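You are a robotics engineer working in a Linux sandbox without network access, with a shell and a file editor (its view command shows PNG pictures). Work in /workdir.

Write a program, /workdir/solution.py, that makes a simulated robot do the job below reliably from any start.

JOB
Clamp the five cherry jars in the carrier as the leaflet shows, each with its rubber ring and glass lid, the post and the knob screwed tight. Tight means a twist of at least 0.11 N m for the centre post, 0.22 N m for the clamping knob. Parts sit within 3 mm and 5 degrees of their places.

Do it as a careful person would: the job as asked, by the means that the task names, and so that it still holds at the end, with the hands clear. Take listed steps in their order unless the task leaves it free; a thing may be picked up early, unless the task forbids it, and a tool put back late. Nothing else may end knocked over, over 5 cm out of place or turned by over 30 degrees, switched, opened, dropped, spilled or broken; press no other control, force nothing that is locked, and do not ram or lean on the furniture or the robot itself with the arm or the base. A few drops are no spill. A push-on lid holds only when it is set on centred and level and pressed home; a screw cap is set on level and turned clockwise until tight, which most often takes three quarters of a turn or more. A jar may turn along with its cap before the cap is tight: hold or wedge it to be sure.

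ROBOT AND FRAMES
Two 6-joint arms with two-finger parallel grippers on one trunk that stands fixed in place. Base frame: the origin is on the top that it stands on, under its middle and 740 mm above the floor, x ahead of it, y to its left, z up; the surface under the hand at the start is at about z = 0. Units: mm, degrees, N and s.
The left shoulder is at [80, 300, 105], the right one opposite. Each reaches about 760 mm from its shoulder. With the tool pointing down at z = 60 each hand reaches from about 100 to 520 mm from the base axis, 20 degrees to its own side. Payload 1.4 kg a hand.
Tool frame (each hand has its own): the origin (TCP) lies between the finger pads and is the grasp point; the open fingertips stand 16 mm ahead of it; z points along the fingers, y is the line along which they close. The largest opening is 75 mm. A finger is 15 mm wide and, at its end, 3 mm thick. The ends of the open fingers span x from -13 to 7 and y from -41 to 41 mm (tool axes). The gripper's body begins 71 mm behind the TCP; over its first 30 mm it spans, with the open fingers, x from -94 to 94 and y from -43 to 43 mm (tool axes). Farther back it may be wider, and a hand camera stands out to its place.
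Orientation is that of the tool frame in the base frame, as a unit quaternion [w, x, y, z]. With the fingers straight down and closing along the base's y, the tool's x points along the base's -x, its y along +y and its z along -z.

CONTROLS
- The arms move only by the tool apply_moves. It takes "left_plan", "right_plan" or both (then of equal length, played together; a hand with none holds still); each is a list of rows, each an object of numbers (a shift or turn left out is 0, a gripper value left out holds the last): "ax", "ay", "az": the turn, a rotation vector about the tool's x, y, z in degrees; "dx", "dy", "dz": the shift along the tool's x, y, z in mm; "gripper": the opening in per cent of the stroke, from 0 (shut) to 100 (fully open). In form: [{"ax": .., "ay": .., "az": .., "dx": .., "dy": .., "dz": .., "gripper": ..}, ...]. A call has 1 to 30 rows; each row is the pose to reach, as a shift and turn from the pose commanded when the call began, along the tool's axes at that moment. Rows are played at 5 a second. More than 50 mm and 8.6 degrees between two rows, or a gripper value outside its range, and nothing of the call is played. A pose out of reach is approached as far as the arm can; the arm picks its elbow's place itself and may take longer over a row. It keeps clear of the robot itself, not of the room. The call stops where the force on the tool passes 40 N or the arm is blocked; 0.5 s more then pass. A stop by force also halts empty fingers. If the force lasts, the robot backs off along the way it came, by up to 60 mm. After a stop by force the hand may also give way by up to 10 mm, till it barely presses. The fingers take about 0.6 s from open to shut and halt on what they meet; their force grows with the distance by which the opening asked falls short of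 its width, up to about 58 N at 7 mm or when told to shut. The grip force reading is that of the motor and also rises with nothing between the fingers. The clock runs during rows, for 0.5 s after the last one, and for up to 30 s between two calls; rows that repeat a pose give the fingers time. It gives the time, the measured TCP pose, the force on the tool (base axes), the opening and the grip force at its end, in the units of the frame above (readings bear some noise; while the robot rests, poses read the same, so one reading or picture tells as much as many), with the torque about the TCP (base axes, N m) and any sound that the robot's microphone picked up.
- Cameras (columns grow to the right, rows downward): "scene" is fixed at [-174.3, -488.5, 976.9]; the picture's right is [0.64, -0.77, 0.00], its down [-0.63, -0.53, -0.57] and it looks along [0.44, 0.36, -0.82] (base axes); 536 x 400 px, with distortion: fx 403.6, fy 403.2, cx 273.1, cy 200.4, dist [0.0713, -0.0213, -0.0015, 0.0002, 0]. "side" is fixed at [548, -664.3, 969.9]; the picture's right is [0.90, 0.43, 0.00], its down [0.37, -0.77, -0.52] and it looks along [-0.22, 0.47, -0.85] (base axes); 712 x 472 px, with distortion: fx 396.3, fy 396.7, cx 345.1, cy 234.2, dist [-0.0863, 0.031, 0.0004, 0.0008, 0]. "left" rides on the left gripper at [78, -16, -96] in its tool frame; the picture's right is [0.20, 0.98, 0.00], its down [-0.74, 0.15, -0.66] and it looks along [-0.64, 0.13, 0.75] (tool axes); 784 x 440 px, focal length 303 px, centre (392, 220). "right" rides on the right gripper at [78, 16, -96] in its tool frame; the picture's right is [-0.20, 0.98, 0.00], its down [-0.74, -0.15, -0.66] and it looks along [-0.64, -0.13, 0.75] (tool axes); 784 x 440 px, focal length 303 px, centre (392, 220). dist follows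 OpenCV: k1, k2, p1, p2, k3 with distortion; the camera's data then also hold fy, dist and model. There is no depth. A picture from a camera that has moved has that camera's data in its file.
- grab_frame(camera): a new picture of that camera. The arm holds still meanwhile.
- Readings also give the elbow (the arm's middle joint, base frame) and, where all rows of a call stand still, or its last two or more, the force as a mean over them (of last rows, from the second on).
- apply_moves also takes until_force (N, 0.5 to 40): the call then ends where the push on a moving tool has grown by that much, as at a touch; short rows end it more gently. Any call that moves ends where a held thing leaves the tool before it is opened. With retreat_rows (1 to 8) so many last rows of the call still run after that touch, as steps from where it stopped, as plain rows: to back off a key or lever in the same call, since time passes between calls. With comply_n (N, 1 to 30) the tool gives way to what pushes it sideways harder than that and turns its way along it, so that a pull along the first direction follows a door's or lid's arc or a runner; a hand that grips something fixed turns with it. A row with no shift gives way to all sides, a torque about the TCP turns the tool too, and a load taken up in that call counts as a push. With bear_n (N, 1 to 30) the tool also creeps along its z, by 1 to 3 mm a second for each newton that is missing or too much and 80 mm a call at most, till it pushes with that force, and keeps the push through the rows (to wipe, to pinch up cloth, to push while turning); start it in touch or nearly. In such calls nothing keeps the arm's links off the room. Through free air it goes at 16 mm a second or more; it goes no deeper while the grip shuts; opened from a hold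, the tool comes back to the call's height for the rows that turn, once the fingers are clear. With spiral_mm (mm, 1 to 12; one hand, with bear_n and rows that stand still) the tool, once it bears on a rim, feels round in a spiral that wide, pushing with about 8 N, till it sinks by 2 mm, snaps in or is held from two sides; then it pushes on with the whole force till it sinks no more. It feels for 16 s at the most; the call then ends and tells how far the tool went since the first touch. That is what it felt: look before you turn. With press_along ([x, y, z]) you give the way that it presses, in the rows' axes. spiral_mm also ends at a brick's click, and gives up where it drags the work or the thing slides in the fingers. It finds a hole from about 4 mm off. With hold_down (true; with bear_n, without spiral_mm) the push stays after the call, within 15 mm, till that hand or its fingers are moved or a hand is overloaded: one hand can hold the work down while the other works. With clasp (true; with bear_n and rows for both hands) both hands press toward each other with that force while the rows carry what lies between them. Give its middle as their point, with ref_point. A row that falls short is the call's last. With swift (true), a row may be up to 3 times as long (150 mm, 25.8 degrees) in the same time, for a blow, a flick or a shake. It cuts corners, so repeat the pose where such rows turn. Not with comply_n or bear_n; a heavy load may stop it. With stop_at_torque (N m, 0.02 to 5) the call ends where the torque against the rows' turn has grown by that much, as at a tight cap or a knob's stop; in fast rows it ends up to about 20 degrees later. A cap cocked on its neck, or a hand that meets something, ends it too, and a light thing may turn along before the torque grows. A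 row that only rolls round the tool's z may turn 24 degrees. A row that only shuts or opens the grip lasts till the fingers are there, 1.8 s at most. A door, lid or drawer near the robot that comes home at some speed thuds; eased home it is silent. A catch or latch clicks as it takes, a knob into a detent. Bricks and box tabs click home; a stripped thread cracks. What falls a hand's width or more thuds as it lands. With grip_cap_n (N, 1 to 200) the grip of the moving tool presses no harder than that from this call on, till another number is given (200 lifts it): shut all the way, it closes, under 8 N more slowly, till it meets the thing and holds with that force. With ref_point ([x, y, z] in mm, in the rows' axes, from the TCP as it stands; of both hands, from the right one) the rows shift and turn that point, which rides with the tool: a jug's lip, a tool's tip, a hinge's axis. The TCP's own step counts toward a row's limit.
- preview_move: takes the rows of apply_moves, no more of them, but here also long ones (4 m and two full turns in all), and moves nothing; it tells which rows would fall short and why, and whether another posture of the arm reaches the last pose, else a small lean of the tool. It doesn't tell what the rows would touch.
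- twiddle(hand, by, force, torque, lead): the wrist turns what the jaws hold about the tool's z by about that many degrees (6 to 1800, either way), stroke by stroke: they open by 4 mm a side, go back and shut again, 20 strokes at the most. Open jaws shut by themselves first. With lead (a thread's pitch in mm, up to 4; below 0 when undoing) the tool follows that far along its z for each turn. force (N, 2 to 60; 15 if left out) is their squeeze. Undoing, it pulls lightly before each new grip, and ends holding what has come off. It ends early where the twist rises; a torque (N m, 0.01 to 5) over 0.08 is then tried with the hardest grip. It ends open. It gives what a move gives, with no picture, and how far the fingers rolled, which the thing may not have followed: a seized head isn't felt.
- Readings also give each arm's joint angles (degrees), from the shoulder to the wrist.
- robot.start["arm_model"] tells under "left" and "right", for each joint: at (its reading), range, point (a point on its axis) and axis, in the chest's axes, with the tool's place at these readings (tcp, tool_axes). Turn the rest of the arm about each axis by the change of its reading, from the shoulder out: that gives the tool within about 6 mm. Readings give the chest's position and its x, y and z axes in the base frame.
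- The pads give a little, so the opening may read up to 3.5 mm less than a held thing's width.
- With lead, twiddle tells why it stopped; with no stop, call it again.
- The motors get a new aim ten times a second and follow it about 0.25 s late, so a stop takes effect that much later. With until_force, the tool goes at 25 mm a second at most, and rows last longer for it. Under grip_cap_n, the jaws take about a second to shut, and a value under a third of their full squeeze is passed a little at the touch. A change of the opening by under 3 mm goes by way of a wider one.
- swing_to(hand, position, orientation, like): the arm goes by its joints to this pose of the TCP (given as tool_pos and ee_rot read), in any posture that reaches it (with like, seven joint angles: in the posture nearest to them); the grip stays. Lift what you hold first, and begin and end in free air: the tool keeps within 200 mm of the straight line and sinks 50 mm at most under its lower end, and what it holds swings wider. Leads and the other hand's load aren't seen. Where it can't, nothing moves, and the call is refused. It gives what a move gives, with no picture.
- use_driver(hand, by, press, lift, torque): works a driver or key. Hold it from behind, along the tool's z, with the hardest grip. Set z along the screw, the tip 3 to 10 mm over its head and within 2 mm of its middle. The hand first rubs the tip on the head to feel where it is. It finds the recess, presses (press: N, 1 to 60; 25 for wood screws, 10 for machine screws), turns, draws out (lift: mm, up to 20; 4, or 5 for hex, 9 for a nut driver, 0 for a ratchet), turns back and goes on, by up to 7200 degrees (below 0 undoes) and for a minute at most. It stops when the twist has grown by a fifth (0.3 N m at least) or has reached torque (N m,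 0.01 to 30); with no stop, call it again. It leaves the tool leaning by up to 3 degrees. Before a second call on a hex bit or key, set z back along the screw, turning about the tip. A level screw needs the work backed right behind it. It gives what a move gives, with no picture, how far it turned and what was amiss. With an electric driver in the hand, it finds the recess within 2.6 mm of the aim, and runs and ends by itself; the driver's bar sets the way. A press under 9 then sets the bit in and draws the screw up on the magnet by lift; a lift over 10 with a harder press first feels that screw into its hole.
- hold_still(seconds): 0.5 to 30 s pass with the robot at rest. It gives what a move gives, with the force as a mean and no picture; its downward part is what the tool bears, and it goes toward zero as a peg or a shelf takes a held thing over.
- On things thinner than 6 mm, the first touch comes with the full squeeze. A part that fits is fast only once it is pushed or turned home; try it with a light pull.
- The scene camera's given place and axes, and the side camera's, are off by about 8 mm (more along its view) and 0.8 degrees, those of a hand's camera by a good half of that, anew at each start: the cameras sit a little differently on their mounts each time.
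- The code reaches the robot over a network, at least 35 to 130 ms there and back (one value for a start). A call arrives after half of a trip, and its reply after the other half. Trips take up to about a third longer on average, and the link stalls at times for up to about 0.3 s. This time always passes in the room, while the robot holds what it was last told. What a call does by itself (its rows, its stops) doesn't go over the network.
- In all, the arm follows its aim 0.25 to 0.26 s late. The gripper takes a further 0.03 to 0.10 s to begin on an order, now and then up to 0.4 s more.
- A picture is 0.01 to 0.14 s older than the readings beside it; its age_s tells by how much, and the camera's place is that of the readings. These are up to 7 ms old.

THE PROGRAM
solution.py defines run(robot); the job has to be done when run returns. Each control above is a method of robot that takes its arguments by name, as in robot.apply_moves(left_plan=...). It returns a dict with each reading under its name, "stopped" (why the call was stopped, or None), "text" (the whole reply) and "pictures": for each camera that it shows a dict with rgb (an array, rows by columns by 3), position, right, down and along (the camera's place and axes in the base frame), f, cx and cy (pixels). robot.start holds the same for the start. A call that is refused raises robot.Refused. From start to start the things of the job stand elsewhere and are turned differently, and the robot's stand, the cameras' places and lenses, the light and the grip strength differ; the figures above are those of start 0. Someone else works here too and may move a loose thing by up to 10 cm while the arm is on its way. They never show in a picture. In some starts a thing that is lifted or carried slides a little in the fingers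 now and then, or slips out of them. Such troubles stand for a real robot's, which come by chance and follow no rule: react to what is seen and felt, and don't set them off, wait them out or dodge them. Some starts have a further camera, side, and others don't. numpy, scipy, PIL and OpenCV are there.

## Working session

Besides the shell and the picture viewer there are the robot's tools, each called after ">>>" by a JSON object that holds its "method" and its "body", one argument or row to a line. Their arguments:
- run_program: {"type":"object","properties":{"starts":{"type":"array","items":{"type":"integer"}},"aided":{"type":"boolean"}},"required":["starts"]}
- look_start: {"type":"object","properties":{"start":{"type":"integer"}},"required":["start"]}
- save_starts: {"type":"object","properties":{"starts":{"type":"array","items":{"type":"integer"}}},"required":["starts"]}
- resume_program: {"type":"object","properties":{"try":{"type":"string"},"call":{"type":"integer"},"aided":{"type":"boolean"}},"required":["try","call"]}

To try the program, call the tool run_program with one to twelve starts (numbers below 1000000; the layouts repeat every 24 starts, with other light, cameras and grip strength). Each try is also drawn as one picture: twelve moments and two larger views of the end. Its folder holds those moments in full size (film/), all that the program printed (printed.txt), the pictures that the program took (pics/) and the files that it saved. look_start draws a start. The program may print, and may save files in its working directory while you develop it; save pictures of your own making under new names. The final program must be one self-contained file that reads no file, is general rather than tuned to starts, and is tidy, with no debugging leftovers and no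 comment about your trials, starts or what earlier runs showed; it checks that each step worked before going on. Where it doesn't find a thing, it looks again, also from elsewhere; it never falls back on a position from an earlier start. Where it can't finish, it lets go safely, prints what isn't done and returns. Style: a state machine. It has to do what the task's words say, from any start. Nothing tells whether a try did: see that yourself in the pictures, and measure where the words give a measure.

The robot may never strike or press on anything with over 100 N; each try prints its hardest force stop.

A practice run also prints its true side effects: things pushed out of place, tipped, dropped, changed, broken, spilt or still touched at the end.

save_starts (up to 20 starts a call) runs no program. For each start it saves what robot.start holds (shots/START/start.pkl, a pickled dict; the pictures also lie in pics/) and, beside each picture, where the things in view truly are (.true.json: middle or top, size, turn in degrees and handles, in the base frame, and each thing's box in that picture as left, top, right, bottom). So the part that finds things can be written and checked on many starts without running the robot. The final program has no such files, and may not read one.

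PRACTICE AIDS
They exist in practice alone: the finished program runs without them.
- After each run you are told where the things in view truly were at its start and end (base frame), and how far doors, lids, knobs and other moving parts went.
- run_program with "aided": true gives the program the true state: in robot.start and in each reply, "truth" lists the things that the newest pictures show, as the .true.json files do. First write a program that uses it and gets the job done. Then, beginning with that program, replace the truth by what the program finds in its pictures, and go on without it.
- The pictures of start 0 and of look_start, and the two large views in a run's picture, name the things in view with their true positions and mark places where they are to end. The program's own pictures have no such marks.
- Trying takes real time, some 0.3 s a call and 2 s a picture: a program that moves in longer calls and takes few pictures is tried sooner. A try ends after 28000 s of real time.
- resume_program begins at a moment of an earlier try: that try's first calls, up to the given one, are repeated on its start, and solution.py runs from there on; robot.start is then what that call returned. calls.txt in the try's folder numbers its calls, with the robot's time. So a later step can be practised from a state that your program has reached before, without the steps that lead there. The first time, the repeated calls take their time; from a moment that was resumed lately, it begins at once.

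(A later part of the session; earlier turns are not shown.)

```bash
cd /workdir && cat src/g_room.py src/h_body.py
```

```text
# ---------------------------------------------------------------- keeping clear of the room

OPEN, SPILLING = 75., 22.
# Sections of a finger: place along the tool, rear edge, thickness.
FINGER_SECTIONS = [(16, -4.4, 2.8), (9, -11, 4), (2, -17, 5), (-5, -23, 6.3), (-11, -29, 7.4), (-24, -40, 12.5),
                   (-36, -53, 17.5), (-48, -70, 22.5), (-60, -94, 24.3), (-72, -94, 24.3)]
FINGER = np.array([[x, y, z] for z, rear, thick in FINGER_SECTIONS
                   for x in np.linspace(rear, 7, 2 + int((7 - rear) / 13)) for y in (0, thick)])
BODY_BALLS = np.array([[x, y, -86, 15] for x in (-78, -55, -32, -9) for y in (-32, 0, 32)]
                      + [[-44, 0, z, 36] for z in (-112, -140, -166)])
CAMERA_BALLS = np.array([[x, y, -11, 13] for x in (-12, 12) for y in (-12, 12)] + [[0, 34, -22, 11], [0, 58, -30, 11]])
# The robot's mast, and each arm's foot with the plate under it, as columns.
TRUNK = np.array([[0, 0, 50, 50], [-5, 0, 38, 110], [-30, 0, 35, 1500]]
                 + [[60, 300 * side + y, 43, 10 if y else 130] for side in (1, -1) for y in (-65, 0, 65)], float)
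# The robot keeps these balls of its right hand out of these rods (joint that carries it, two ends, radius).
GUARDED_FINGER = np.array([[-5, -1, -5, 23], [-5, 15, -57, 25], [-75, 10, -64, 29]])
GUARDED_HAND = np.array([[-58, 0, -85, 53], [90, 19, -116, 19], [63, 17, -107, 20]])
GUARDS = [(None, (60, -370, 35), (59, -225, 34), 35), (None, (60, 370, 35), (59, 225, 34), 43),
          (None, (-31, -7, 0), (-80, -17, 61), 82), (None, (-13, -1, 77), (-202, -11, 476), 34),
          (0, (-5, 0, -37), (17, 7, -6), 40), (1, (-15, 2, 7), (-36, -20, 259), 57)]
MIRRORED = {"right": np.ones(6), "left": np.array([-1., 1, 1, 1, -1, -1])}
PARKED = {hand: signs * [-45, -15, 80, 70, 0, 0] for hand, signs in MIRRORED.items()}


def hand_balls(hand):
    """Balls (centre and radius, tool frame) that cover a gripper's body and camera."""
    return np.vstack([BODY_BALLS, np.c_[apply(nominal_mount(hand), CAMERA_BALLS[:, :3]), CAMERA_BALLS[:, 3]]])


def arm_balls(arm, q):
    """Centres and radii of balls that cover an arm, fingers aside."""
    frames = arm.true_links(q)
    shoulder, elbow, wrist = (frame[..., None, :3, 3] for frame in frames[1:4])
    hand = hand_balls(arm.hand)
    along = np.array([0, .25, .5, .75, 1])[:, None]
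    centres = [apply(frames[6], hand[:, :3]), frames[4][..., None, :3, 3], elbow + (wrist - elbow) * along,
               shoulder + (elbow - shoulder) * along[2:4]]
    return np.concatenate(centres, -2), np.r_[hand[:, 3], 42, 52, 38, 38, 38, 48, 42, 42]


def to_guards(hand, qs, gap):
    """How far a hand is from where the robot would stop it for meeting its own body."""
    frames, finger = links("right", qs * MIRRORED[hand]), GUARDED_FINGER + [0, gap / 2, 0, 0]
    balls, distances = np.vstack([finger, finger * [1, -1, 1, 1], GUARDED_HAND]), []
    for joint, start, end, radius in GUARDS:
        centres = apply(frames[6] if joint is None else inv(frames[joint]) @ frames[6], balls[:, :3]) - start
        rod = np.subtract(end, start)
        along = np.clip(centres @ rod / (rod @ rod), 0, 1)
        distances.append(norm(centres - along[..., None] * rod) - balls[:, 3] - radius)
    return np.min(distances, (0, -1))


def finger_points(gap):
    return np.vstack([(FINGER + [0, gap / 2, 0]) * [1, side, 1] for side in (1, -1)])


def skin(kind):
    """Points on the rims of a kind's columns."""
    return np.array([[*(polar(radius, angle) + [x, y]), z] for x, y, radius, top in COLUMNS[kind]
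                     for angle in np.linspace(0, 360, 3 + int(radius / 2.5), endpoint=False)
                     for z in np.linspace(0, top, 1 + int(top / 30 + .75))])


def columns_of(kind, pose):
    """Upright columns (x, y, radius, top) that cover a thing at this pose."""
    if tilt_of(pose) > 12:
        points = apply(pose, skin(kind))
        return np.c_[points[:, :2], np.full(len(points), 5), points[:, 2]]
    columns = np.array(COLUMNS[kind], float)
    tops = apply(pose, columns[:, [0, 1, 3]])
    return np.c_[tops[:, :2], columns[:, 2], tops[:, 2]]


def to_columns(points, columns):
    """Distance from each point to the nearest column."""
    low, high = np.nanmin(points, (0, 1)) - 110, np.nanmax(points, (0, 1)) + 110
    near = ((columns[:, :2] + columns[:, 2:3] > low[:2]) & (columns[:, :2] - columns[:, 2:3] < high[:2])).all(1)
    x, y, radius, top = columns[near & (columns[:, 3] > low[2])].T.astype(np.float32)
    points = points.astype(np.float32)
    out = np.hypot(points[..., :1] - x, points[..., 1:2] - y) - radius
    over = points[..., 2:] - top
    return np.where((out > 0) & (over > 0), np.hypot(out, over), np.maximum(out, over)).min(-1, initial=110)


class Room:
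    """What one arm has to keep clear of while the other is parked.

    Fingers and load may touch the snug things, and then the table too; all else they may graze by so many mm.
    """

    def __init__(self, scene, arm, gap=None, snug=(), gone=(), empty=False, graze=0.):
        self.arm, self.snug, self.graze, self.gap = arm, bool(snug), graze, arm.gap if gap is None else gap
        self.points = finger_points(self.gap)
        load = None if empty else arm.held
        self.level = load.local if load and load.kind == "jar" and tilt_of(load.pose) < 45 else None
        if load:
            self.points = np.vstack([self.points, apply(load.local, skin(load.kind))])
        things = [thing for thing in scene.things if thing.kind in COLUMNS and thing is not arm.held and thing not in gone]
        columns = {thing: columns_of(thing.kind, thing.pose) for thing in things}
        other = scene.arms[OTHER[arm.hand]]
        self.everything = np.vstack([TRUNK, scene.rack, *columns.values()])
        self.others = np.vstack([TRUNK, scene.rack[:0 if snug else None], *[columns[thing] for thing in things if thing not in snug]])
        self.leaflet, self.wall = scene.leaflet, scene.wall()
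        centres, radii = arm_balls(other, PARKED[other.hand])
        fingers = apply(other.true_pose(PARKED[other.hand]), np.array([[-10., 0, -25]]))
        self.other_arm = np.vstack([centres, fingers]), np.r_[radii, 60]

    def to_furniture(self, points, every):
        distance = self.wall - points[..., 0]
        if self.leaflet is not None:
            distance = np.minimum(distance, to_easel(self.leaflet, points))
        centres, radii = self.other_arm
        near = norm(centres - points.mean(-2, keepdims=True)).min(0) < 450
        if near.any():
            apart = norm(points[..., ::every, None, :] - centres[near]) - radii[near] - 52
            distance[..., ::every] = np.minimum(distance[..., ::every], apart.min(-1))
        return distance

    def clearance(self, qs):
        """Least distance to anything for each set of joint angles; far below zero beyond the joints' range."""
        qs = np.reshape(qs, (-1, 6))
        result, valid = np.full(len(qs), -99.), joint_room(qs) > 0
        if valid.any():
            centres, radii = arm_balls(self.arm, qs[valid])
            body = np.minimum.reduce([to_columns(centres, self.everything), centres[..., 2],
                                      self.to_furniture(centres, 1)]) - radii
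            points = apply(self.arm.true_pose(qs[valid]), self.points)
            tips = np.minimum.reduce([to_columns(points, self.others), points[..., 2] + 50 * self.snug,
                                      self.to_furniture(points, 3)]) + self.graze
            barred = np.maximum(effort(qs[valid, None], self.arm.barred).min(1, initial=200) - 30, 0)
            guards = to_guards(self.arm.hand, qs[valid], self.gap) + 1
            result[valid] = np.minimum.reduce([body.min(1), tips.min(1), guards, barred])
        return result

    def levelled(self, qs):
        """The same postures, but with a held jar as upright as the joints allow."""
        if self.level is None:
            return qs
        load = self.arm.true_pose(qs) @ self.level
        level = self.arm.joints_for(shift(*load[:, :3, 3].T) @ turn(Z, yaw_of(load)) @ inv(self.level))
        return np.clip(np.where(np.isfinite(level).all(1, keepdims=True), level, qs), Q_LOW + 1.5, Q_HIGH - 1.5)

    def slant(self, qs):
        """Tilt of a held jar."""
        return np.zeros(len(qs)) if self.level is None else tilt_of(self.arm.true_pose(qs) @ self.level)

    def headroom(self, qs, ends):
        """Height of fingers and load over a jar that might stand anywhere but near the ends of the way."""
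        poses = self.arm.true_pose(qs)
        away = norm(poses[:, None, :2, 3] - self.arm.true_pose(ends)[:, :2, 3]).min(1)
        return apply(poses, self.points)[..., 2].min(1) + 15 - np.clip(away - 30, 0, HEIGHT["jar"])

    def line(self, a, b):
        qs = np.linspace(a, b, 3 + int(effort(a, b) / 14))
        qs[1:-1] = self.levelled(qs[1:-1])
        return qs

    def vias(self, a, b, count):
        """Postures to pass through: above and beside both ends, and high ones between them."""
        rng = np.random.default_rng(count)
        steps = np.array([[0, 0, z] for z in (15, 35, 60, 95)]
                         + [[*polar(r, angle), z] for angle in range(0, 360, 45) for r, z in ((60, 10), (110, 45))])
        near = [self.arm.joints_for(shift(*steps.T) @ self.arm.true_pose(q)) for q in (a, b)]
        between = a + (b - a) * rng.uniform(0, 1, (count, 1)) + rng.normal(0, 1, (count, 6)) * [14, 16, 14, 14, 10, 20]
        between = np.clip(between - [0, 12, 0, 4, 0, 0], Q_LOW + 4, Q_HIGH - 4)
        qs = np.vstack(near + [self.levelled(between)])
        clear = self.clearance(qs) * (joint_room(qs) > 1) * (self.slant(qs) < SPILLING)
        return qs[(clear > 15) | (clear > 3) & (np.arange(len(qs)) < 2 * len(steps))]

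    def price(self, qs, ends, least):
        """What a straight piece of way costs in length and risk; inf if it is not clear."""
        clear, slant = self.clearance(qs), self.slant(qs)
        if clear[1:-1].min() < least or slant[1:-1].max() > SPILLING:
            return np.inf
        risk = 12 * np.exp(-np.maximum(clear, 0) / 9) + 2 * ramp(self.headroom(qs, ends), 35, 0) + (slant / 8) ** 2
        return effort(qs[0], qs[-1]) * (1 + risk.mean()) + 25

    def route(self, a, b):
        """Postures from a to b with as much room as a short way allows, or None.

        Pieces are priced only as needed, and those not yet priced look less and less promising.
        """
        least = min(5, *(self.clearance([a, b]) - 1.5))
        for count in (30, 120):
            nodes = np.vstack([a, b, self.vias(a, b, count)])
            hopes = effort(nodes[:, None], nodes[None]) * 1.25 + 25
            prices = np.full_like(hopes, np.nan)
            for tries in range(4 * count):
                costs = np.where(np.isnan(prices), hopes * (1 + tries / 40), prices)
                total, previous = dijkstra(costs, indices=1, return_predecessors=True)
                if not np.isfinite(total[0]):
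                    break
                path = [0]
                while path[-1] != 1:
                    path.append(previous[path[-1]])
                pieces = {(i, j): self.line(nodes[i], nodes[j]) for i, j in zip(path, path[1:])}
                fresh = [piece for piece in pieces if np.isnan(prices[piece])]
                if not fresh:
                    return np.vstack([a] + [qs[1:] for qs in pieces.values()])
                for i, j in fresh:
                    prices[i, j] = prices[j, i] = self.price(pieces[i, j], nodes[:2], least)
        return None


def effort(a, b):
    """About how far the hand's parts travel between two postures."""
    return norm((a - b) * [7, 7, 6, 4, 3, 2])


# ---------------------------------------------------------------- moving

ROW_KEYS = ("dx", "dy", "dz", "ax", "ay", "az")
SHORT = "the arm falls short of a pose"


class Trouble(Exception):
    """A step did not go as planned."""


def paced(hand, qs, steps):
    """Rows along a run of postures, each at most its step (mm) long, with a gentle start and end."""
    if not np.isfinite(qs).all():
        raise Trouble("a pose is out of reach")
    poses = forward(hand, qs)
    moves = vector_of(inv(poses[:-1]) @ poses[1:])
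    steps = np.broadcast_to(steps, len(qs))
    lengths = np.maximum(norm(moves[:, :3]), 5.6 * norm(moves[:, 3:])) / np.minimum(steps[:-1], steps[1:])
    along = np.r_[0, np.cumsum(lengths + 1e-6)]
    weights = np.ones(int(along[-1]) + 3)
    weights[[0, -2, -1]] = .5, .5, 0
    stops = np.cumsum(weights) / weights.sum() * along[-1]
    return np.stack([np.interp(stops, along, joint) for joint in qs.T], 1)


class Body:
    """The robot's controls, in terms of where the tools truly are."""

    def __init__(self, robot, scene):
        self.robot, self.scene = robot, scene
        self.take(robot.start)

    def take(self, reply):
        self.reply = reply
        for hand, arm in self.scene.arms.items():
            read = shift(*reply[hand + "_tool_pos"])
            read[:3, :3] = Rotation.from_quat(np.roll(reply[hand + "_ee_rot"], -1)).as_matrix()
            arm.moved_to(inverse(hand, read))
            arm.gap, arm.bears = reply[hand + "_finger_gap"], reply[hand + "_force"][2]
        return reply

    def attempt(self, arm, qs, gap=None, **options):
        """Play one row for each posture and return why that was stopped, if it was.

        The rows count from the measured pose, which takes out any lasting lag of the soft joints.
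        """
        aim = forward(arm.hand, arm.q)
        for start in range(0, len(qs), 30):
            poses = forward(arm.hand, qs[start:start + 30])
            rows = [dict(zip(ROW_KEYS, map(float, step))) for step in vector_of(inv(aim) @ poses)]
            if gap is not None:
                rows = [dict(row, gripper=min(100 * gap / OPEN, 100.)) for row in rows]
            try:
                reply = self.take(self.robot.apply_moves(**{arm.hand + "_plan": rows}, **options))
            except self.robot.Refused as refusal:
                raise Trouble(f"a move was refused: {refusal}")
            if reply["stopped"]:
                return reply["stopped"]
            aim = poses[-1]
            if "out of reach" in reply["text"] and norm(difference(forward(arm.hand, arm.q), aim)[:3]) > 4:
                return SHORT
        return None

    def play(self, arm, qs, gap=None):
        """Play rows that should go through; where the arm cannot follow, remember the place and come back."""
        way = np.vstack([arm.q, qs])
        stopped = self.attempt(arm, qs, gap)
        if stopped == SHORT:
            arm.barred = np.vstack([arm.barred, arm.q])
            behind = way[:max(effort(way, arm.q).argmin(), 1)]
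            self.attempt(arm, paced(arm.hand, np.vstack([arm.q, behind[::-1]]), 20))
        if stopped:
            raise Trouble(stopped)

    def glide(self, arm, pose, step=15.):
        """Move the tool in a straight line."""
        start = arm.pose
        way = difference(pose, start)
        qs = arm.joints_for(np.array([nudged(start, part * way) for part in np.linspace(0, 1, 9)]))
        self.play(arm, paced(arm.hand, qs, step))

    def settle(self, arm, pose, within, tries=2):
        """Correct the tool's place while the readings put it more than so many mm off."""
        for _ in range(tries):
            if norm(difference(pose, arm.pose)[:3]) > within:
                self.glide(arm, pose)

    def sweep(self, arm, goal):
        """Go straight to a posture, high above the table."""
        self.play(arm, paced(arm.hand, np.linspace(arm.q, goal, 20), 44))

    def travel(self, arm, goal, short=0., gap=None):
        """Go to a posture by a clear way, or stop so far short of it."""
        room = Room(self.scene, arm, gap=max(gap or 0, arm.gap))
        qs = room.route(arm.q, goal) if np.isfinite(goal).all() else None
        if qs is None:
            raise Trouble("there is no clear way")
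        if short:
            left = norm(forward(arm.hand, qs)[:, :3, 3] - forward(arm.hand, goal)[:3, 3]) + effort(qs, goal) / 4
            qs = qs[:max(np.argmax(left < 1.25 * short), 1)]
        if len(qs) > 1:
            self.play(arm, paced(arm.hand, qs, np.clip(room.clearance(qs), 10, 30 if arm.held else 42)), gap)

    def rise(self, arm, height):
        """Go up as far as may be, leaning within the plane of the fingers where the joints need that."""
        leans = turn(Y, np.array([0.] if arm.held else [0, 7, -7, 14, -14, 22, -22]))
        ends = (shift(z=height * np.array([1, .75, .5, .25]))[:, None] @ arm.pose @ leans).reshape(-1, 4, 4)
        qs, room = arm.joints_for(ends), Room(self.scene, arm)
        fine = (joint_room(qs) > 1) & (room.clearance(qs) > min(room.clearance(arm.q)[0] - 3, 3))
        fine = fine if fine.any() else joint_room(qs) > 0
        if fine.any():
            self.glide(arm, ends[fine.argmax()], 9)

    def grip(self, arm, gap, force=200.):
        self.attempt(arm, np.tile(arm.q, (2, 1)), gap, grip_cap_n=force)

    def shoot(self, arm):
        return self.robot.grab_frame(camera=arm.hand)["pictures"][arm.hand]["rgb"]
```

```bash
cd /workdir && cat src/i_grasp.py; cat dev/hook.py; cat dev/x3.py
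```

```text
# ---------------------------------------------------------------- choosing grasps

class Grip(NamedTuple):
    width: float    # of the part between the pads
    tip: float      # height of the lowest fingertip over the part's underside
    depth: float    # where along the fingers the part's axis crosses the pads
    force: float
    over: float     # height of the hand above its grasp before it comes down
    lift: float     # straight up after the grasp
    mouth: float    # height above its place at which the part first meets what it fits on


GRIPS = {"post": Grip(18.5, 55, 3, 200, 25, 26, 8.7),
         "jar": Grip(56, 36, 4, 40, 48, 25, 14),
         "ring": Grip(5.5, -.8, 14.5, 10, 25, 20, 8),
         "lid": Grip(56.6, 2.5, 11, 25, 28, 20, 7),
         "star": Grip(27, 8, 8, 40, 32, 20, 37.4),
         "washer": Grip(24, 2, 11.5, 25, 28, 20, 18),
         "knob": Grip(35.5, 10, 8, 40, 30, 20, 9.5)}
HOVER = 6.
YAW_STEP = 7.2
YAWS, PITCHES = np.arange(0, 360, YAW_STEP), np.array([-35., -28, -20, -10, 0, 8, 16, 24, 31, 38, 45, 52])
# A ring is held by its wall, and hooked over a jar's neck at a slant.
WALL, SLANT, NECK = 25.75, 8., 10.
# Where a fallen part can be pinched, across the z of these frames, and how the hand may lean when it lets go.
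HANDLES = {"post": [shift(z=30), shift(z=55)], "jar": [shift(z=45)], "lid": [shift(z=7)], "washer": [shift(z=5)],
           "knob": [shift(z=18)], "star": [shift(z=15)] + [shift(*at, 4) for at in POCKETS],
           "ring": [turn(Z, angle) @ shift(WALL, 0, 1.5) @ turn(X, 90) for angle in range(20, 341, 20)]}
LEANS = np.array([turn(axis, angle) @ DOWN for axis in (X, Y) for angle in range(-72, 73, 12)])


class Place(NamedTuple):
    """Where a part is to be put, in the frame of its holder (None for a halfway stop on the table)."""
    holder: Thing
    local: np.ndarray

    @property
    def pose(self):
        return self.local if self.holder is None else self.holder.pose @ self.local


class Plan(NamedTuple):
    """Without a place, the thing is only to be tumbled into a better pose."""
    merit: float
    arm: Arm
    thing: Thing
    grasp: np.ndarray
    place: Place


def grasp_of(kind, yaw, pitch, aside=0., shallow=False):
    """Tool pose in a part's frame: the pads stay upright while the hand leans forward by pitch."""
    grip, (cosine, sine) = GRIPS[kind], polar(1, pitch)
    ahead, depth = (-1.5, 11) if shallow else (.06 * pitch, grip.depth)
    height = grip.tip + (16 - depth) * cosine + np.maximum((7 - ahead) * sine, (-4.4 - ahead) * sine)
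    return turn(Z, yaw) @ shift(0, aside, height) @ turn(Y, -pitch) @ DOWN @ shift(-ahead, 0, -depth)


def all_grasps(kind, shallow=False):
    """Table of grasps, with a column for each yaw; shallow ones suit a post that lies on its side."""
    asides = (WALL, -WALL) if kind == "ring" else (0,)
    return np.vstack([grasp_of(kind, *np.meshgrid(YAWS, PITCHES), aside, shallow) for aside in asides])


def fingertip(grasps):
    return apply(grasps, np.array([[0, 0, 15.]]))[..., 0, :]


def steadiness(kind):
    """Upright grasps are the surest."""
    return 1 / (1 + (tilt_of(all_grasps(kind) @ DOWN) / 35) ** 2)


def yaw_merits(kind):
    """The fingers go on the post's flats, and well away from a ring's tab, which should stay in view."""
    if kind == "ring":
        away = np.abs(bearing(fingertip(all_grasps(kind))))
        hidden = (apply(inv(all_grasps(kind)), TAB_SPOTS[:, :3])[..., 0].mean(-1) < 0) & (away < 165)
        return (away > 36) * (1 - .1 * (away < 140)) * (1 - .2 * hidden)
    return 1 - .5 * (np.abs(wrap(YAWS - 30, 60)) > 12) * (kind == "post")


def landing(kind, place, grasps):
    """Tool poses that leave a part at a place; a ring's far side hangs low while the fingers are just over the neck."""
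    if kind != "ring" or place.holder is None:
        return place.pose @ grasps
    towards = turn(Z, bearing(fingertip(grasps)))
    slanted = towards @ shift(WALL) @ turn(Y, -SLANT) @ shift(-WALL) @ inv(towards) @ grasps
    return place.pose @ shift(z=NECK - apply(slanted, finger_points(GRIPS[kind].width))[..., 2].min(-1)) @ slanted


def turns_of(kind):
    """The turns with which a part is equally right in its place."""
    return {"ring": YAWS[:1], "star": YAWS[::10]}.get(kind, YAWS)


def approach_gap(kind):
    return min(GRIPS[kind].width + (14 if kind == "ring" else 24), OPEN)


def release_gap(kind):
    return GRIPS[kind].width + 10


def resting(pose):
    """The pose in which a thing is grasped: upright, unless it is clearly askew."""
    return pose if tilt_of(pose) > ASKEW else upright(pose[:3, 3], yaw_of(pose))


def toppled(thing):
    return thing.kind == "post" and tilt_of(thing.pose) > 45


def merits(room, tools, heights):
    """How well, from 0 to 1, the arm fits at each tool pose and so far above it."""
    qs = room.arm.joints_for(shift(z=np.array(heights, float))[:, None] @ tools.reshape(-1, 4, 4))
    slack = joint_room(qs).min(0)
    result, reached = np.zeros(len(slack)), slack > 1.5
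    if reached.any():
        clear = room.clearance(qs[:, reached]).reshape(len(heights), -1).min(0)
        result[reached] = (clear > 1.5) * (1 - np.exp(-np.abs(clear) / 8)) * (1 - np.exp(-slack[reached] / 4))
    return result.reshape(tools.shape[:-2])


def room_at(scene, arm, thing, pose, gap):
    """The room around a hand that takes or leaves a thing at a pose."""
    snug = [other for other in scene.things
            if other is thing or other.parent is not thing and norm((other.at - pose[:3, 3])[:2]) < 15]
    return Room(scene, arm, gap, snug, gone=[thing], empty=True)


def pick_merits(scene, arm, thing, pose):
    """Merits of the grasps for a thing at a pose; a ring that sits askew is taken by its high side."""
    grip, room = GRIPS[thing.kind], room_at(scene, arm, thing, pose, approach_gap(thing.kind))
    tools = resting(pose) @ all_grasps(thing.kind)
    table, heights = merits(room, tools, (0, grip.lift, grip.over)), fingertip(tools)[..., 2]
    if thing.kind == "ring" and tilt_of(pose) > ASKEW:
        table *= heights >= np.percentile(heights, 70)
    return table


def rescue_merits(scene, arm, thing, tools):
    """Merits of tool poses at a fallen thing, to which the hand comes along its fingers."""
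    room = Room(scene, arm, release_gap(thing.kind), gone=[thing], empty=True, graze=4.5)
    return np.minimum.reduce([merits(room, tools, (0, 20, 40))]
                             + [merits(room, tools @ shift(z=-GRIPS[thing.kind].over * part), [0]) for part in (.5, 1)])


def grasp_merits(scene, arm, thing):
    """Merits of the grasps for a thing as it lies."""
    if not thing.fallen:
        return pick_merits(scene, arm, thing, thing.pose) * yaw_merits(thing.kind)
    tools = resting(thing.pose) @ all_grasps(thing.kind, toppled(thing))
    return rescue_merits(scene, arm, thing, tools) * np.maximum(yaw_merits(thing.kind), .1)


def place_merits(scene, arm, thing, place, grasps):
    top = HOVER + 2 + GRIPS[thing.kind].mouth * (place.holder is not None)
    room = room_at(scene, arm, thing, place.pose, release_gap(thing.kind))
    return merits(room, landing(thing.kind, place, grasps), (0, top / 2, top))


def best_turn(kind, table):
    """A table of grasp merits at a place, given that the part may be turned as suits the grasp."""
    return np.max([np.roll(table, -round(angle / YAW_STEP), 1) for angle in turns_of(kind)], 0)


def best_plan(table, arm, thing, place):
    index = np.unravel_index(table.argmax(), table.shape)
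    return Plan(table[index], arm, thing, all_grasps(thing.kind, toppled(thing))[index], place)


def free_spots(scene, thing, target):
    """A few bare spots on the table that suit the arms nearest to a thing and to its target."""
    grid = np.reshape(np.meshgrid(np.arange(130., 450, 20), np.arange(-460., 461, 20), [0.]), (3, -1)).T
    columns = np.vstack([TRUNK, scene.rack] + [columns_of(other.kind, other.pose) for other in scene.things if other is not thing])
    room = np.minimum(to_columns(grid[None], columns)[0], to_easel(scene.leaflet, grid)) - RADIUS[thing.kind]
    cost = 400 * np.exp(-room / 25)
    for point in (thing.at, target):
        base = min(map(base_of, SIDE), key=lambda base: norm(base - point))
        cost += np.abs(norm((grid - base)[:, :2]) - 300)
    for _ in range(4):
        best = cost.argmin()
        if room[best] > 12:
            yield grid[best]
        cost[norm(grid - grid[best]) < 90] = np.inf


def relay_plan(scene, thing, picks, seats):
    """The best way to bring a thing to a spot on the table from where it can go on to its place."""
    kind, plans = thing.kind, []
    for spot in free_spots(scene, thing, scene.one("carrier").at):
        there = {arm: pick_merits(scene, arm, thing, upright(spot)) for arm in picks}
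        for steps, yaw in enumerate(YAWS[:len(YAWS) // len(turns_of(kind))]):
            turned = {arm: np.roll(table, -steps, 1) for arm, table in there.items()}
            onward = max((turned[arm] * yaw_merits(kind) * seats[arm]).max() for arm in seats)
            plans += [best_plan(picks[arm] * best_turn(kind, turned[arm]) * steadiness(kind) ** .2 * onward * (.1 if kind == "post" else .55),
                                arm, thing, Place(None, upright(spot, yaw))) for arm in picks]
    return plans


def pinches(kind):
    """Grasps from any side, good only for getting hold of a part; the fingers must miss the rest of it."""
    yaws, pitches = np.meshgrid(np.arange(0, 360, 90 if kind == "ring" else 15), np.arange(0, 360, 15))
    grasps = np.array(HANDLES[kind])[:, None, None] @ turn(Z, yaws) @ turn(Y, pitches) @ shift(-1, 0, -12)
    grasps = grasps.reshape(-1, 4, 4)
    x, y, z = np.moveaxis(apply(inv(grasps), np.vstack([solid.edges(UP)[0][::2] for solid in SOLIDS[kind]])), -1, 0)
    aside = np.abs(y) - GRIPS[kind].width / 2
    swept = (aside > 2.5) & (aside < 15 - z / 3) & (z < 17) & (x < 8) & (x > z - 22)
    return grasps[~(swept | (z < -58)).any(1)]


def promise(kind, loads):
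    """How well a part will come to rest when it is let go in these attitudes; a post is to lie level."""
    miss = np.abs(tilt_of(loads) - 90 * (kind == "post"))
    return np.exp(-np.minimum(miss, 180 - miss if kind in ("ring", "washer") else miss) / 45)


def tumble_plan(scene, arm, thing):
    """A pinch with which a thing that lies badly can at least be laid down better."""
    grasps = pinches(thing.kind)
    grasps = grasps[tilt_of(thing.pose @ grasps) > 125]
    tools = resting(thing.pose) @ grasps
    prospect = promise(thing.kind, LEANS[tilt_of(LEANS) > 130, None] @ inv(grasps)).max(0)
    need = (.55 - .42 * promise(thing.kind, thing.pose)) / (1 + thing.tumbles) ** 2
    table = need * prospect * rescue_merits(scene, arm, thing, tools) * tools[:, 2, 2] ** 2
    return Plan(table.max(), arm, thing, grasps[table.argmax()], None)


def dropping(scene, arm, thing):
    """Tool pose at which to let a held thing go over a bare spot, or None."""
    kind, room, best, found = thing.kind, Room(scene, arm, release_gap(thing.kind), empty=True), 0, None
    leans = (turn(Z, np.arange(0, 360, 24))[:, None] @ LEANS).reshape(-1, 4, 4)
    loads = leans @ thing.local
    points = apply(loads, skin(kind))
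    foot = np.c_[points.mean(1)[:, :2], points[..., 2].min(1)]
    for spot in free_spots(scene, thing, scene.one("carrier").at):
        worth = promise(kind, loads)
        if kind == "post":
            lying = shift(*spot[:2], 9.5) @ turn(Z, bearing(loads[:, :3, 2])) @ turn(Y, 90) @ shift(z=-50)
            onward = [rescue_merits(scene, either, thing, lying @ grasp_of(kind, 0, 45, shallow=True))
                      for either in scene.arms.values()]
            worth *= np.max(onward, 0) + .01
        for height in (3, 22, 45):
            tools = shift(*(spot - foot + height * UP).T) @ leans
            table = np.minimum(merits(room, tools, (0, 25)), merits(room, tools @ shift(z=-25), [0]))
            table = np.sqrt(table) * worth * np.exp(-height / 60)
            if table.max() > best:
                best, found = table.max(), tools[table.argmax()]
    return found


def plan_for(scene, things, places):
    """Arm, thing and grasp for the hardest of some places, or None."""
    kind, arms = things[0].kind, scene.arms.values()
    choices = [{arm: steadiness(kind) * best_turn(kind, place_merits(scene, arm, things[0], place, all_grasps(kind)))
                for arm in arms} for place in places]
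    place, seats = min(zip(places, choices), key=lambda choice: max(table.max() for table in choice[1].values()))
    picks = {thing: {arm: grasp_merits(scene, arm, thing) for arm in arms} for thing in things}
    plans = [best_plan(picks[thing][arm] * seats[arm], arm, thing, place) for thing in things for arm in arms]
    if max(plan.merit for plan in plans) < .5:
        thing = max(things, key=lambda thing: max((table * steadiness(kind)).max() for table in picks[thing].values()))
        plans += relay_plan(scene, thing, picks[thing], seats)
    plans += [tumble_plan(scene, arm, thing) for thing in things if thing.fallen for arm in arms]
    plan = max(plans, key=lambda plan: plan.merit)
    return plan if plan.merit > 0 else None


def halfway_stop(scene, arm, thing):
    """The best spot on the table to put a thing down as it is held, or None."""
    places = [Place(None, upright(spot, yaw)) for spot in free_spots(scene, thing, scene.one("carrier").at) for yaw in YAWS[::5]]
    worth = [place_merits(scene, arm, thing, place, inv(thing.local)) for place in places]
    return places[np.argmax(worth)] if any(worth) else None


def lookout(scene, spot, yaw):
    """Arm and posture that show a spot on the table from above, if may be with the hand at this yaw."""
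    tools = shift(*spot) @ all_grasps("jar") @ shift(40, 0, -130)
    liking = steadiness("jar") * (2 + np.cos(np.radians(YAWS - yaw)))
    tables = {arm: merits(Room(scene, arm, OPEN), tools, [0]) * liking for arm in scene.arms.values()}
    arm = max(tables, key=lambda arm: tables[arm].max())
    return arm, arm.joints_for(tools.reshape(-1, 4, 4)[tables[arm].argmax()])


class Stroke(NamedTuple):
    """How an arm turns a part on the spot: its grasp, and the hand's yaws at which a stroke may begin and end."""
    merit: float
    arm: Arm
    grasp: np.ndarray
    first: float
    last: float


def stroke_for(scene, thing):
    """The arm and lean that give the longest stroke."""
    kind, strokes = thing.kind, []
    for arm in scene.arms.values():
        room = room_at(scene, arm, thing, thing.pose, release_gap(kind) + 4)
        table = merits(room, upright(thing.at) @ all_grasps(kind), (-2 * (kind == "knob"), 0))
        entry = merits(room, upright(thing.at) @ all_grasps(kind), (GRIPS[kind].over * .6,)) > 0
        for steps in range(3, 28):
            window = np.min([np.roll(table, step, 1) for step in range(steps + 1)], 0) * entry
            worth = np.minimum(window, .45) * steadiness(kind) * (steps if kind == "knob" else min(steps, 9) + steps / 2)
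            pitch, yaw = np.unravel_index(worth.argmax(), worth.shape)
            strokes.append(Stroke(worth.max(), arm, grasp_of(kind, 0., PITCHES[pitch]), YAWS[yaw], YAWS[yaw] - steps * YAW_STEP))
    return max(strokes, key=lambda stroke: stroke.merit)


# ================= DEV HOOKS =================
import pickle, time, os, io, traceback, gzip
np.set_printoptions(precision=1, suppress=True, linewidth=170)
class _P(pickle.Pickler):
    def persistent_id(s, o):
        if isinstance(o, type) and o.__name__ in ('Scene','Belief','Arm','Thing','Body','Job','Plan','Place','Grip','State','Stroke','Shot') : return o.__name__
        if isinstance(o, Counted): return 'ROBOT'
class _U(pickle.Unpickler):
    def persistent_load(s, n): return globals().get(n)
def dump(o, f):
    with open(f, 'wb') as h: _P(h).dump(o)
def undump(f): return _U(open(f, 'rb')).load()
Thing.placed = Thing.strayed = Thing.fallen = False; Job.twisted = []; Job.shots = []; Thing.tumbles = 0; Arm.bears = 0.; Arm.barred = np.zeros((0, 6))
JOB = None; VERBOSE = 1
def fmt(v, d=1): return '[' + ' '.join(f'{x:.{d}f}' for x in np.ravel(v)) + ']'
def rel():
    j = JOB
    if j is None or j.arm is None or j.thing is None or j.thing not in j.scene.things: return ''
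    if j.statename in ('approach', 'grasp') and j.arm.held is None: return 'hand' + fmt(difference(j.arm.pose, j.taking()))
    if j.statename in ('straddle', 'tighten', 'twist'):
        if j.stroke is None: return ''
        c = j.thing.parent; d = inv(upright(j.thing.at)) @ j.arm.pose @ inv(j.stroke.grasp)
        return f'hand{fmt(d[:3, 3])} yaw {yaw_of(d):.0f} z {j.thing.local[2, 3]:.1f} carrier{fmt([*c.at[:2], yaw_of(c.pose)])}'
    if j.place is None or j.statename == 'search': return ''
    T = inv(j.place.pose) @ j.thing.pose
    return 'rel' + fmt(T[:3, 3]) + f' tilt {tilt_of(T):.1f} yaw {yaw_of(T):.0f}'
class Counted:
    def __init__(s, r, n=0): s.r = r; s.n = n; s.start = r.start; s.Refused = r.Refused; s.last = r.start; s.log = []; s.truth = r.start.get('truth'); s.kw = None
    def __getattr__(s, k):
        f = getattr(s.r, k)
        def g(**kw):
            out = f(**kw); s.n += 1
            if k != 'grab_frame': s.last = out; s.kw = kw
            s.truth = out.get('truth') or s.truth
            s.log.append((s.n, k, kw, {a: b for a, b in out.items() if a != 'pictures'}))
            return out
        return g
def _wrap_epoch(name):
    f = getattr(Thing, name)
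    def g(s, *a, **k):
        s.epoch = getattr(s, 'epoch', 0) + 1; s.uid = getattr(s, 'uid', None) or time.time_ns()
        return f(s, *a, **k)
    setattr(Thing, name, g)
_wrap_epoch('put'); _wrap_epoch('loosen')
def note(*a):
    with open('trace.txt', 'a') as f: print(*a, file=f)
_take = Body.take
def take(s, r):
    out = _take(s, r)
    if JOB is not None and JOB.arm is not None and getattr(s.robot, 'kw', None):
        h = JOB.arm.hand; kw = s.robot.kw; s.robot.kw = None
        more = ' | '.join(l for l in r['text'].split('\n') if not l.startswith(('left_', 'right_', 'chest', 'time', 'stopped', 'left joints', 'right joints', 'truth')))
        note(' ', s.robot.n, f"{len(kw.get(h + '_plan', []))}r", rel(), 'F' + fmt(r[h + '_force'], 0), f"Tz {r[h + '_ft_torque'][2]:.2f} gap {r[h + '_finger_gap']:.1f}/{r[h + '_gripper_force']:.0f}",
             *[k for k in kw if k not in (h + '_plan', 'grip_cap_n')], ('STOP ' + r['stopped'][:110]) if r['stopped'] else '', more[:200])
    return out
Body.take = take
_picture_of = Scene.picture_of
def picture_of(s, arm, shot):
    if JOB is not None and s.leaflet is not None:
        small = cv2.imencode('.png', shot, [cv2.IMWRITE_PNG_COMPRESSION, 1])[1]
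        dump((s, arm.hand, small, JOB.statename + ' ' + (JOB.thing.kind if JOB.thing else '')), f'look{JOB.body.robot.n:04d}.pkl')
    return _picture_of(s, arm, shot)
Scene.picture_of = picture_of
_look = Job.look
def look(s, *a, **k):
    out = _look(s, *a, **k)
    t = s.thing
    note(' ', s.body.robot.n, 'LOOK', 'seen' if t is not None and t.seen else 'UNSEEN', *['STRAYED-' + u.kind for u in s.scene.things if u.strayed], rel(), ''.join(u.kind[0].upper() if u.placed else u.kind[0] for u in s.scene.things if u.seen), 'inhand' + fmt(vector_of(t.local @ s.grasp_pose)) if t is not None and t is s.arm.held else '')
    return out
Job.look = look
_step = Job.step
STOP = lambda job, state: job.body.robot.n > getattr(job, 'n0', 0) + 1250
def step(s, state):
    global JOB
    JOB = s; s.statename = state.value; n = s.body.robot.n
    if state.value != 'survey':
        dump((s, n, state.value), f'ck{n:04d}_{state.value}.pkl')
        if STOP(s, state): note('STOPPED AT', n, state.value); return None
    t = s.thing
    more = ''
    if state.value in ('tighten', 'twist'): more = f"{s.arm.hand} pitch {np.degrees(np.arccos(-s.stroke.grasp[2, 2])):.0f} {s.stroke.first:.0f}..{s.stroke.last:.0f}"
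    if state.value == 'approach':
        g = s.grasp_pose; more = f"{s.arm.hand} at {fmt(t.at, 0)} pitch {np.degrees(np.arccos(-g[2, 2])):.0f} -> {'TUMBLE' if s.place is None else ('SPOT' if s.place.holder is None else '') + fmt(s.place.pose[:3, 3], 0)}{' FALLEN tilt %.0f' % tilt_of(t.pose) if t.fallen else ''}"
    note(n, state.value.upper(), t.kind if t and state.value != 'choose' else '', more, f"t={s.body.reply['time']:.0f} cpu={time.process_time():.0f}")
    try:
        out = _step(s, state)
        if state.value == 'check' and s.place.holder is not None: note('OFFSET', t.seen, fmt(offset_of(t, s.place)), truth_of(t.kind if t.kind != 'jar' else 'cherry'))
        if state.value == 'twist': note('OFFSET twist', round(yaw_of(s.twisted[-1].local)), round(yaw_of(s.twisted[-1].pose)), truth_of('ring'))
        return out
    except Trouble as e: note('TROUBLE', e); raise
Job.step = step
def truth_of(kind):
    return ' '.join(f"{fmt(t['centre'], 0)}y{t['yaw']:.0f}t{t['tilt']:.0f}" for t in JOB.body.robot.truth or [] if kind in t['name'] and norm(np.array(t['centre'][:2]) - JOB.thing.at[:2]) < 30)
def launch(robot, ck=None, state=None, prepare=None):
    if ck is None: job, state = Job(Counted(robot)), State.SURVEY
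    else:
        job, n, name = undump('/workdir/runs/' + ck); job.body.robot = Counted(robot, n); job.body.take(robot.start); state = State(state or name)
    job.n0 = job.body.robot.n
    if prepare: prepare(job)
    try: job.run(state)
    except Exception: note(traceback.format_exc()); print(traceback.format_exc()[-600:])
    finally: pickle.dump(job.body.robot.log, open('log.pkl', 'wb'))
_print = print; _count = [0]
def print(*a, **k):
    if 'file' in k or __name__ == '__main__': return _print(*a, **k)
    _count[0] += 1
    if _count[0] < 8 or 'Not done' in str(a[0]): _print(*a, **k)
def run(robot): launch(robot)
# dev only: let go of parts on purpose to practise the recovery
GROUPS = [dict(post=1, ring=.6, jar=.1, knob=1), dict(lid=.7, star=1, ring=.2, washer=1), dict(post=.7, washer=1, knob=1, star=.6, lid=.15)]
RNG = CHANCES = None
_play = Body.play
def play(s, arm, qs, gap=None):
    t = arm.held
    if t is not None and JOB.statename == 'carry' and gap is None:
        if not hasattr(t, 'fate'):
            t.fate = RNG.choice(3, p=[.6, .3, .1]) if RNG.random() < CHANCES.get(t.kind, 0) else -1
        t.fate -= 1
        if t.fate == -1:
            k = int(RNG.integers(min(len(qs), 26) // 3, min(len(qs), 26)))
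            poses = forward(arm.hand, qs[:k + 4])
            rows = [dict(zip(ROW_KEYS, map(float, step))) for step in vector_of(inv(forward(arm.hand, arm.q)) @ poses)]
            rows = rows + rows[-1:] * (k + 4 - len(rows))
            for row in rows[k:]: row['gripper'] = min(100, (GRIPS[t.kind].width + 8) / .75)
            note('FORCED DROP', t.kind, fmt((arm.true_pose(qs[min(k + 1, len(qs) - 1)]) @ t.local)[:3, 3], 0))
            s.take(s.robot.apply_moves(**{arm.hand + '_plan': rows}))
            raise Trouble('dropped')
    return _play(s, arm, qs, gap)
Body.play = play
_locate = locate
def locate(scene, thing, shots):
    ok = _locate(scene, thing, shots)
    note('LOCATE', thing.kind, len(shots), ok, fmt(thing.at, 0), f'tilt {tilt_of(thing.pose):.0f}', 'fallen' if thing.fallen else 'flat')
    return ok
STOP = lambda job, state: job.body.robot.n > getattr(job, 'n0', 0) + 1400
def run(robot):
    global RNG, CHANCES
    seed = int(robot.start['pictures']['left']['rgb'].astype(int).sum())
    RNG = np.random.default_rng(seed); CHANCES = GROUPS[seed % 3]; note('GROUP', CHANCES)
    launch(robot)
```

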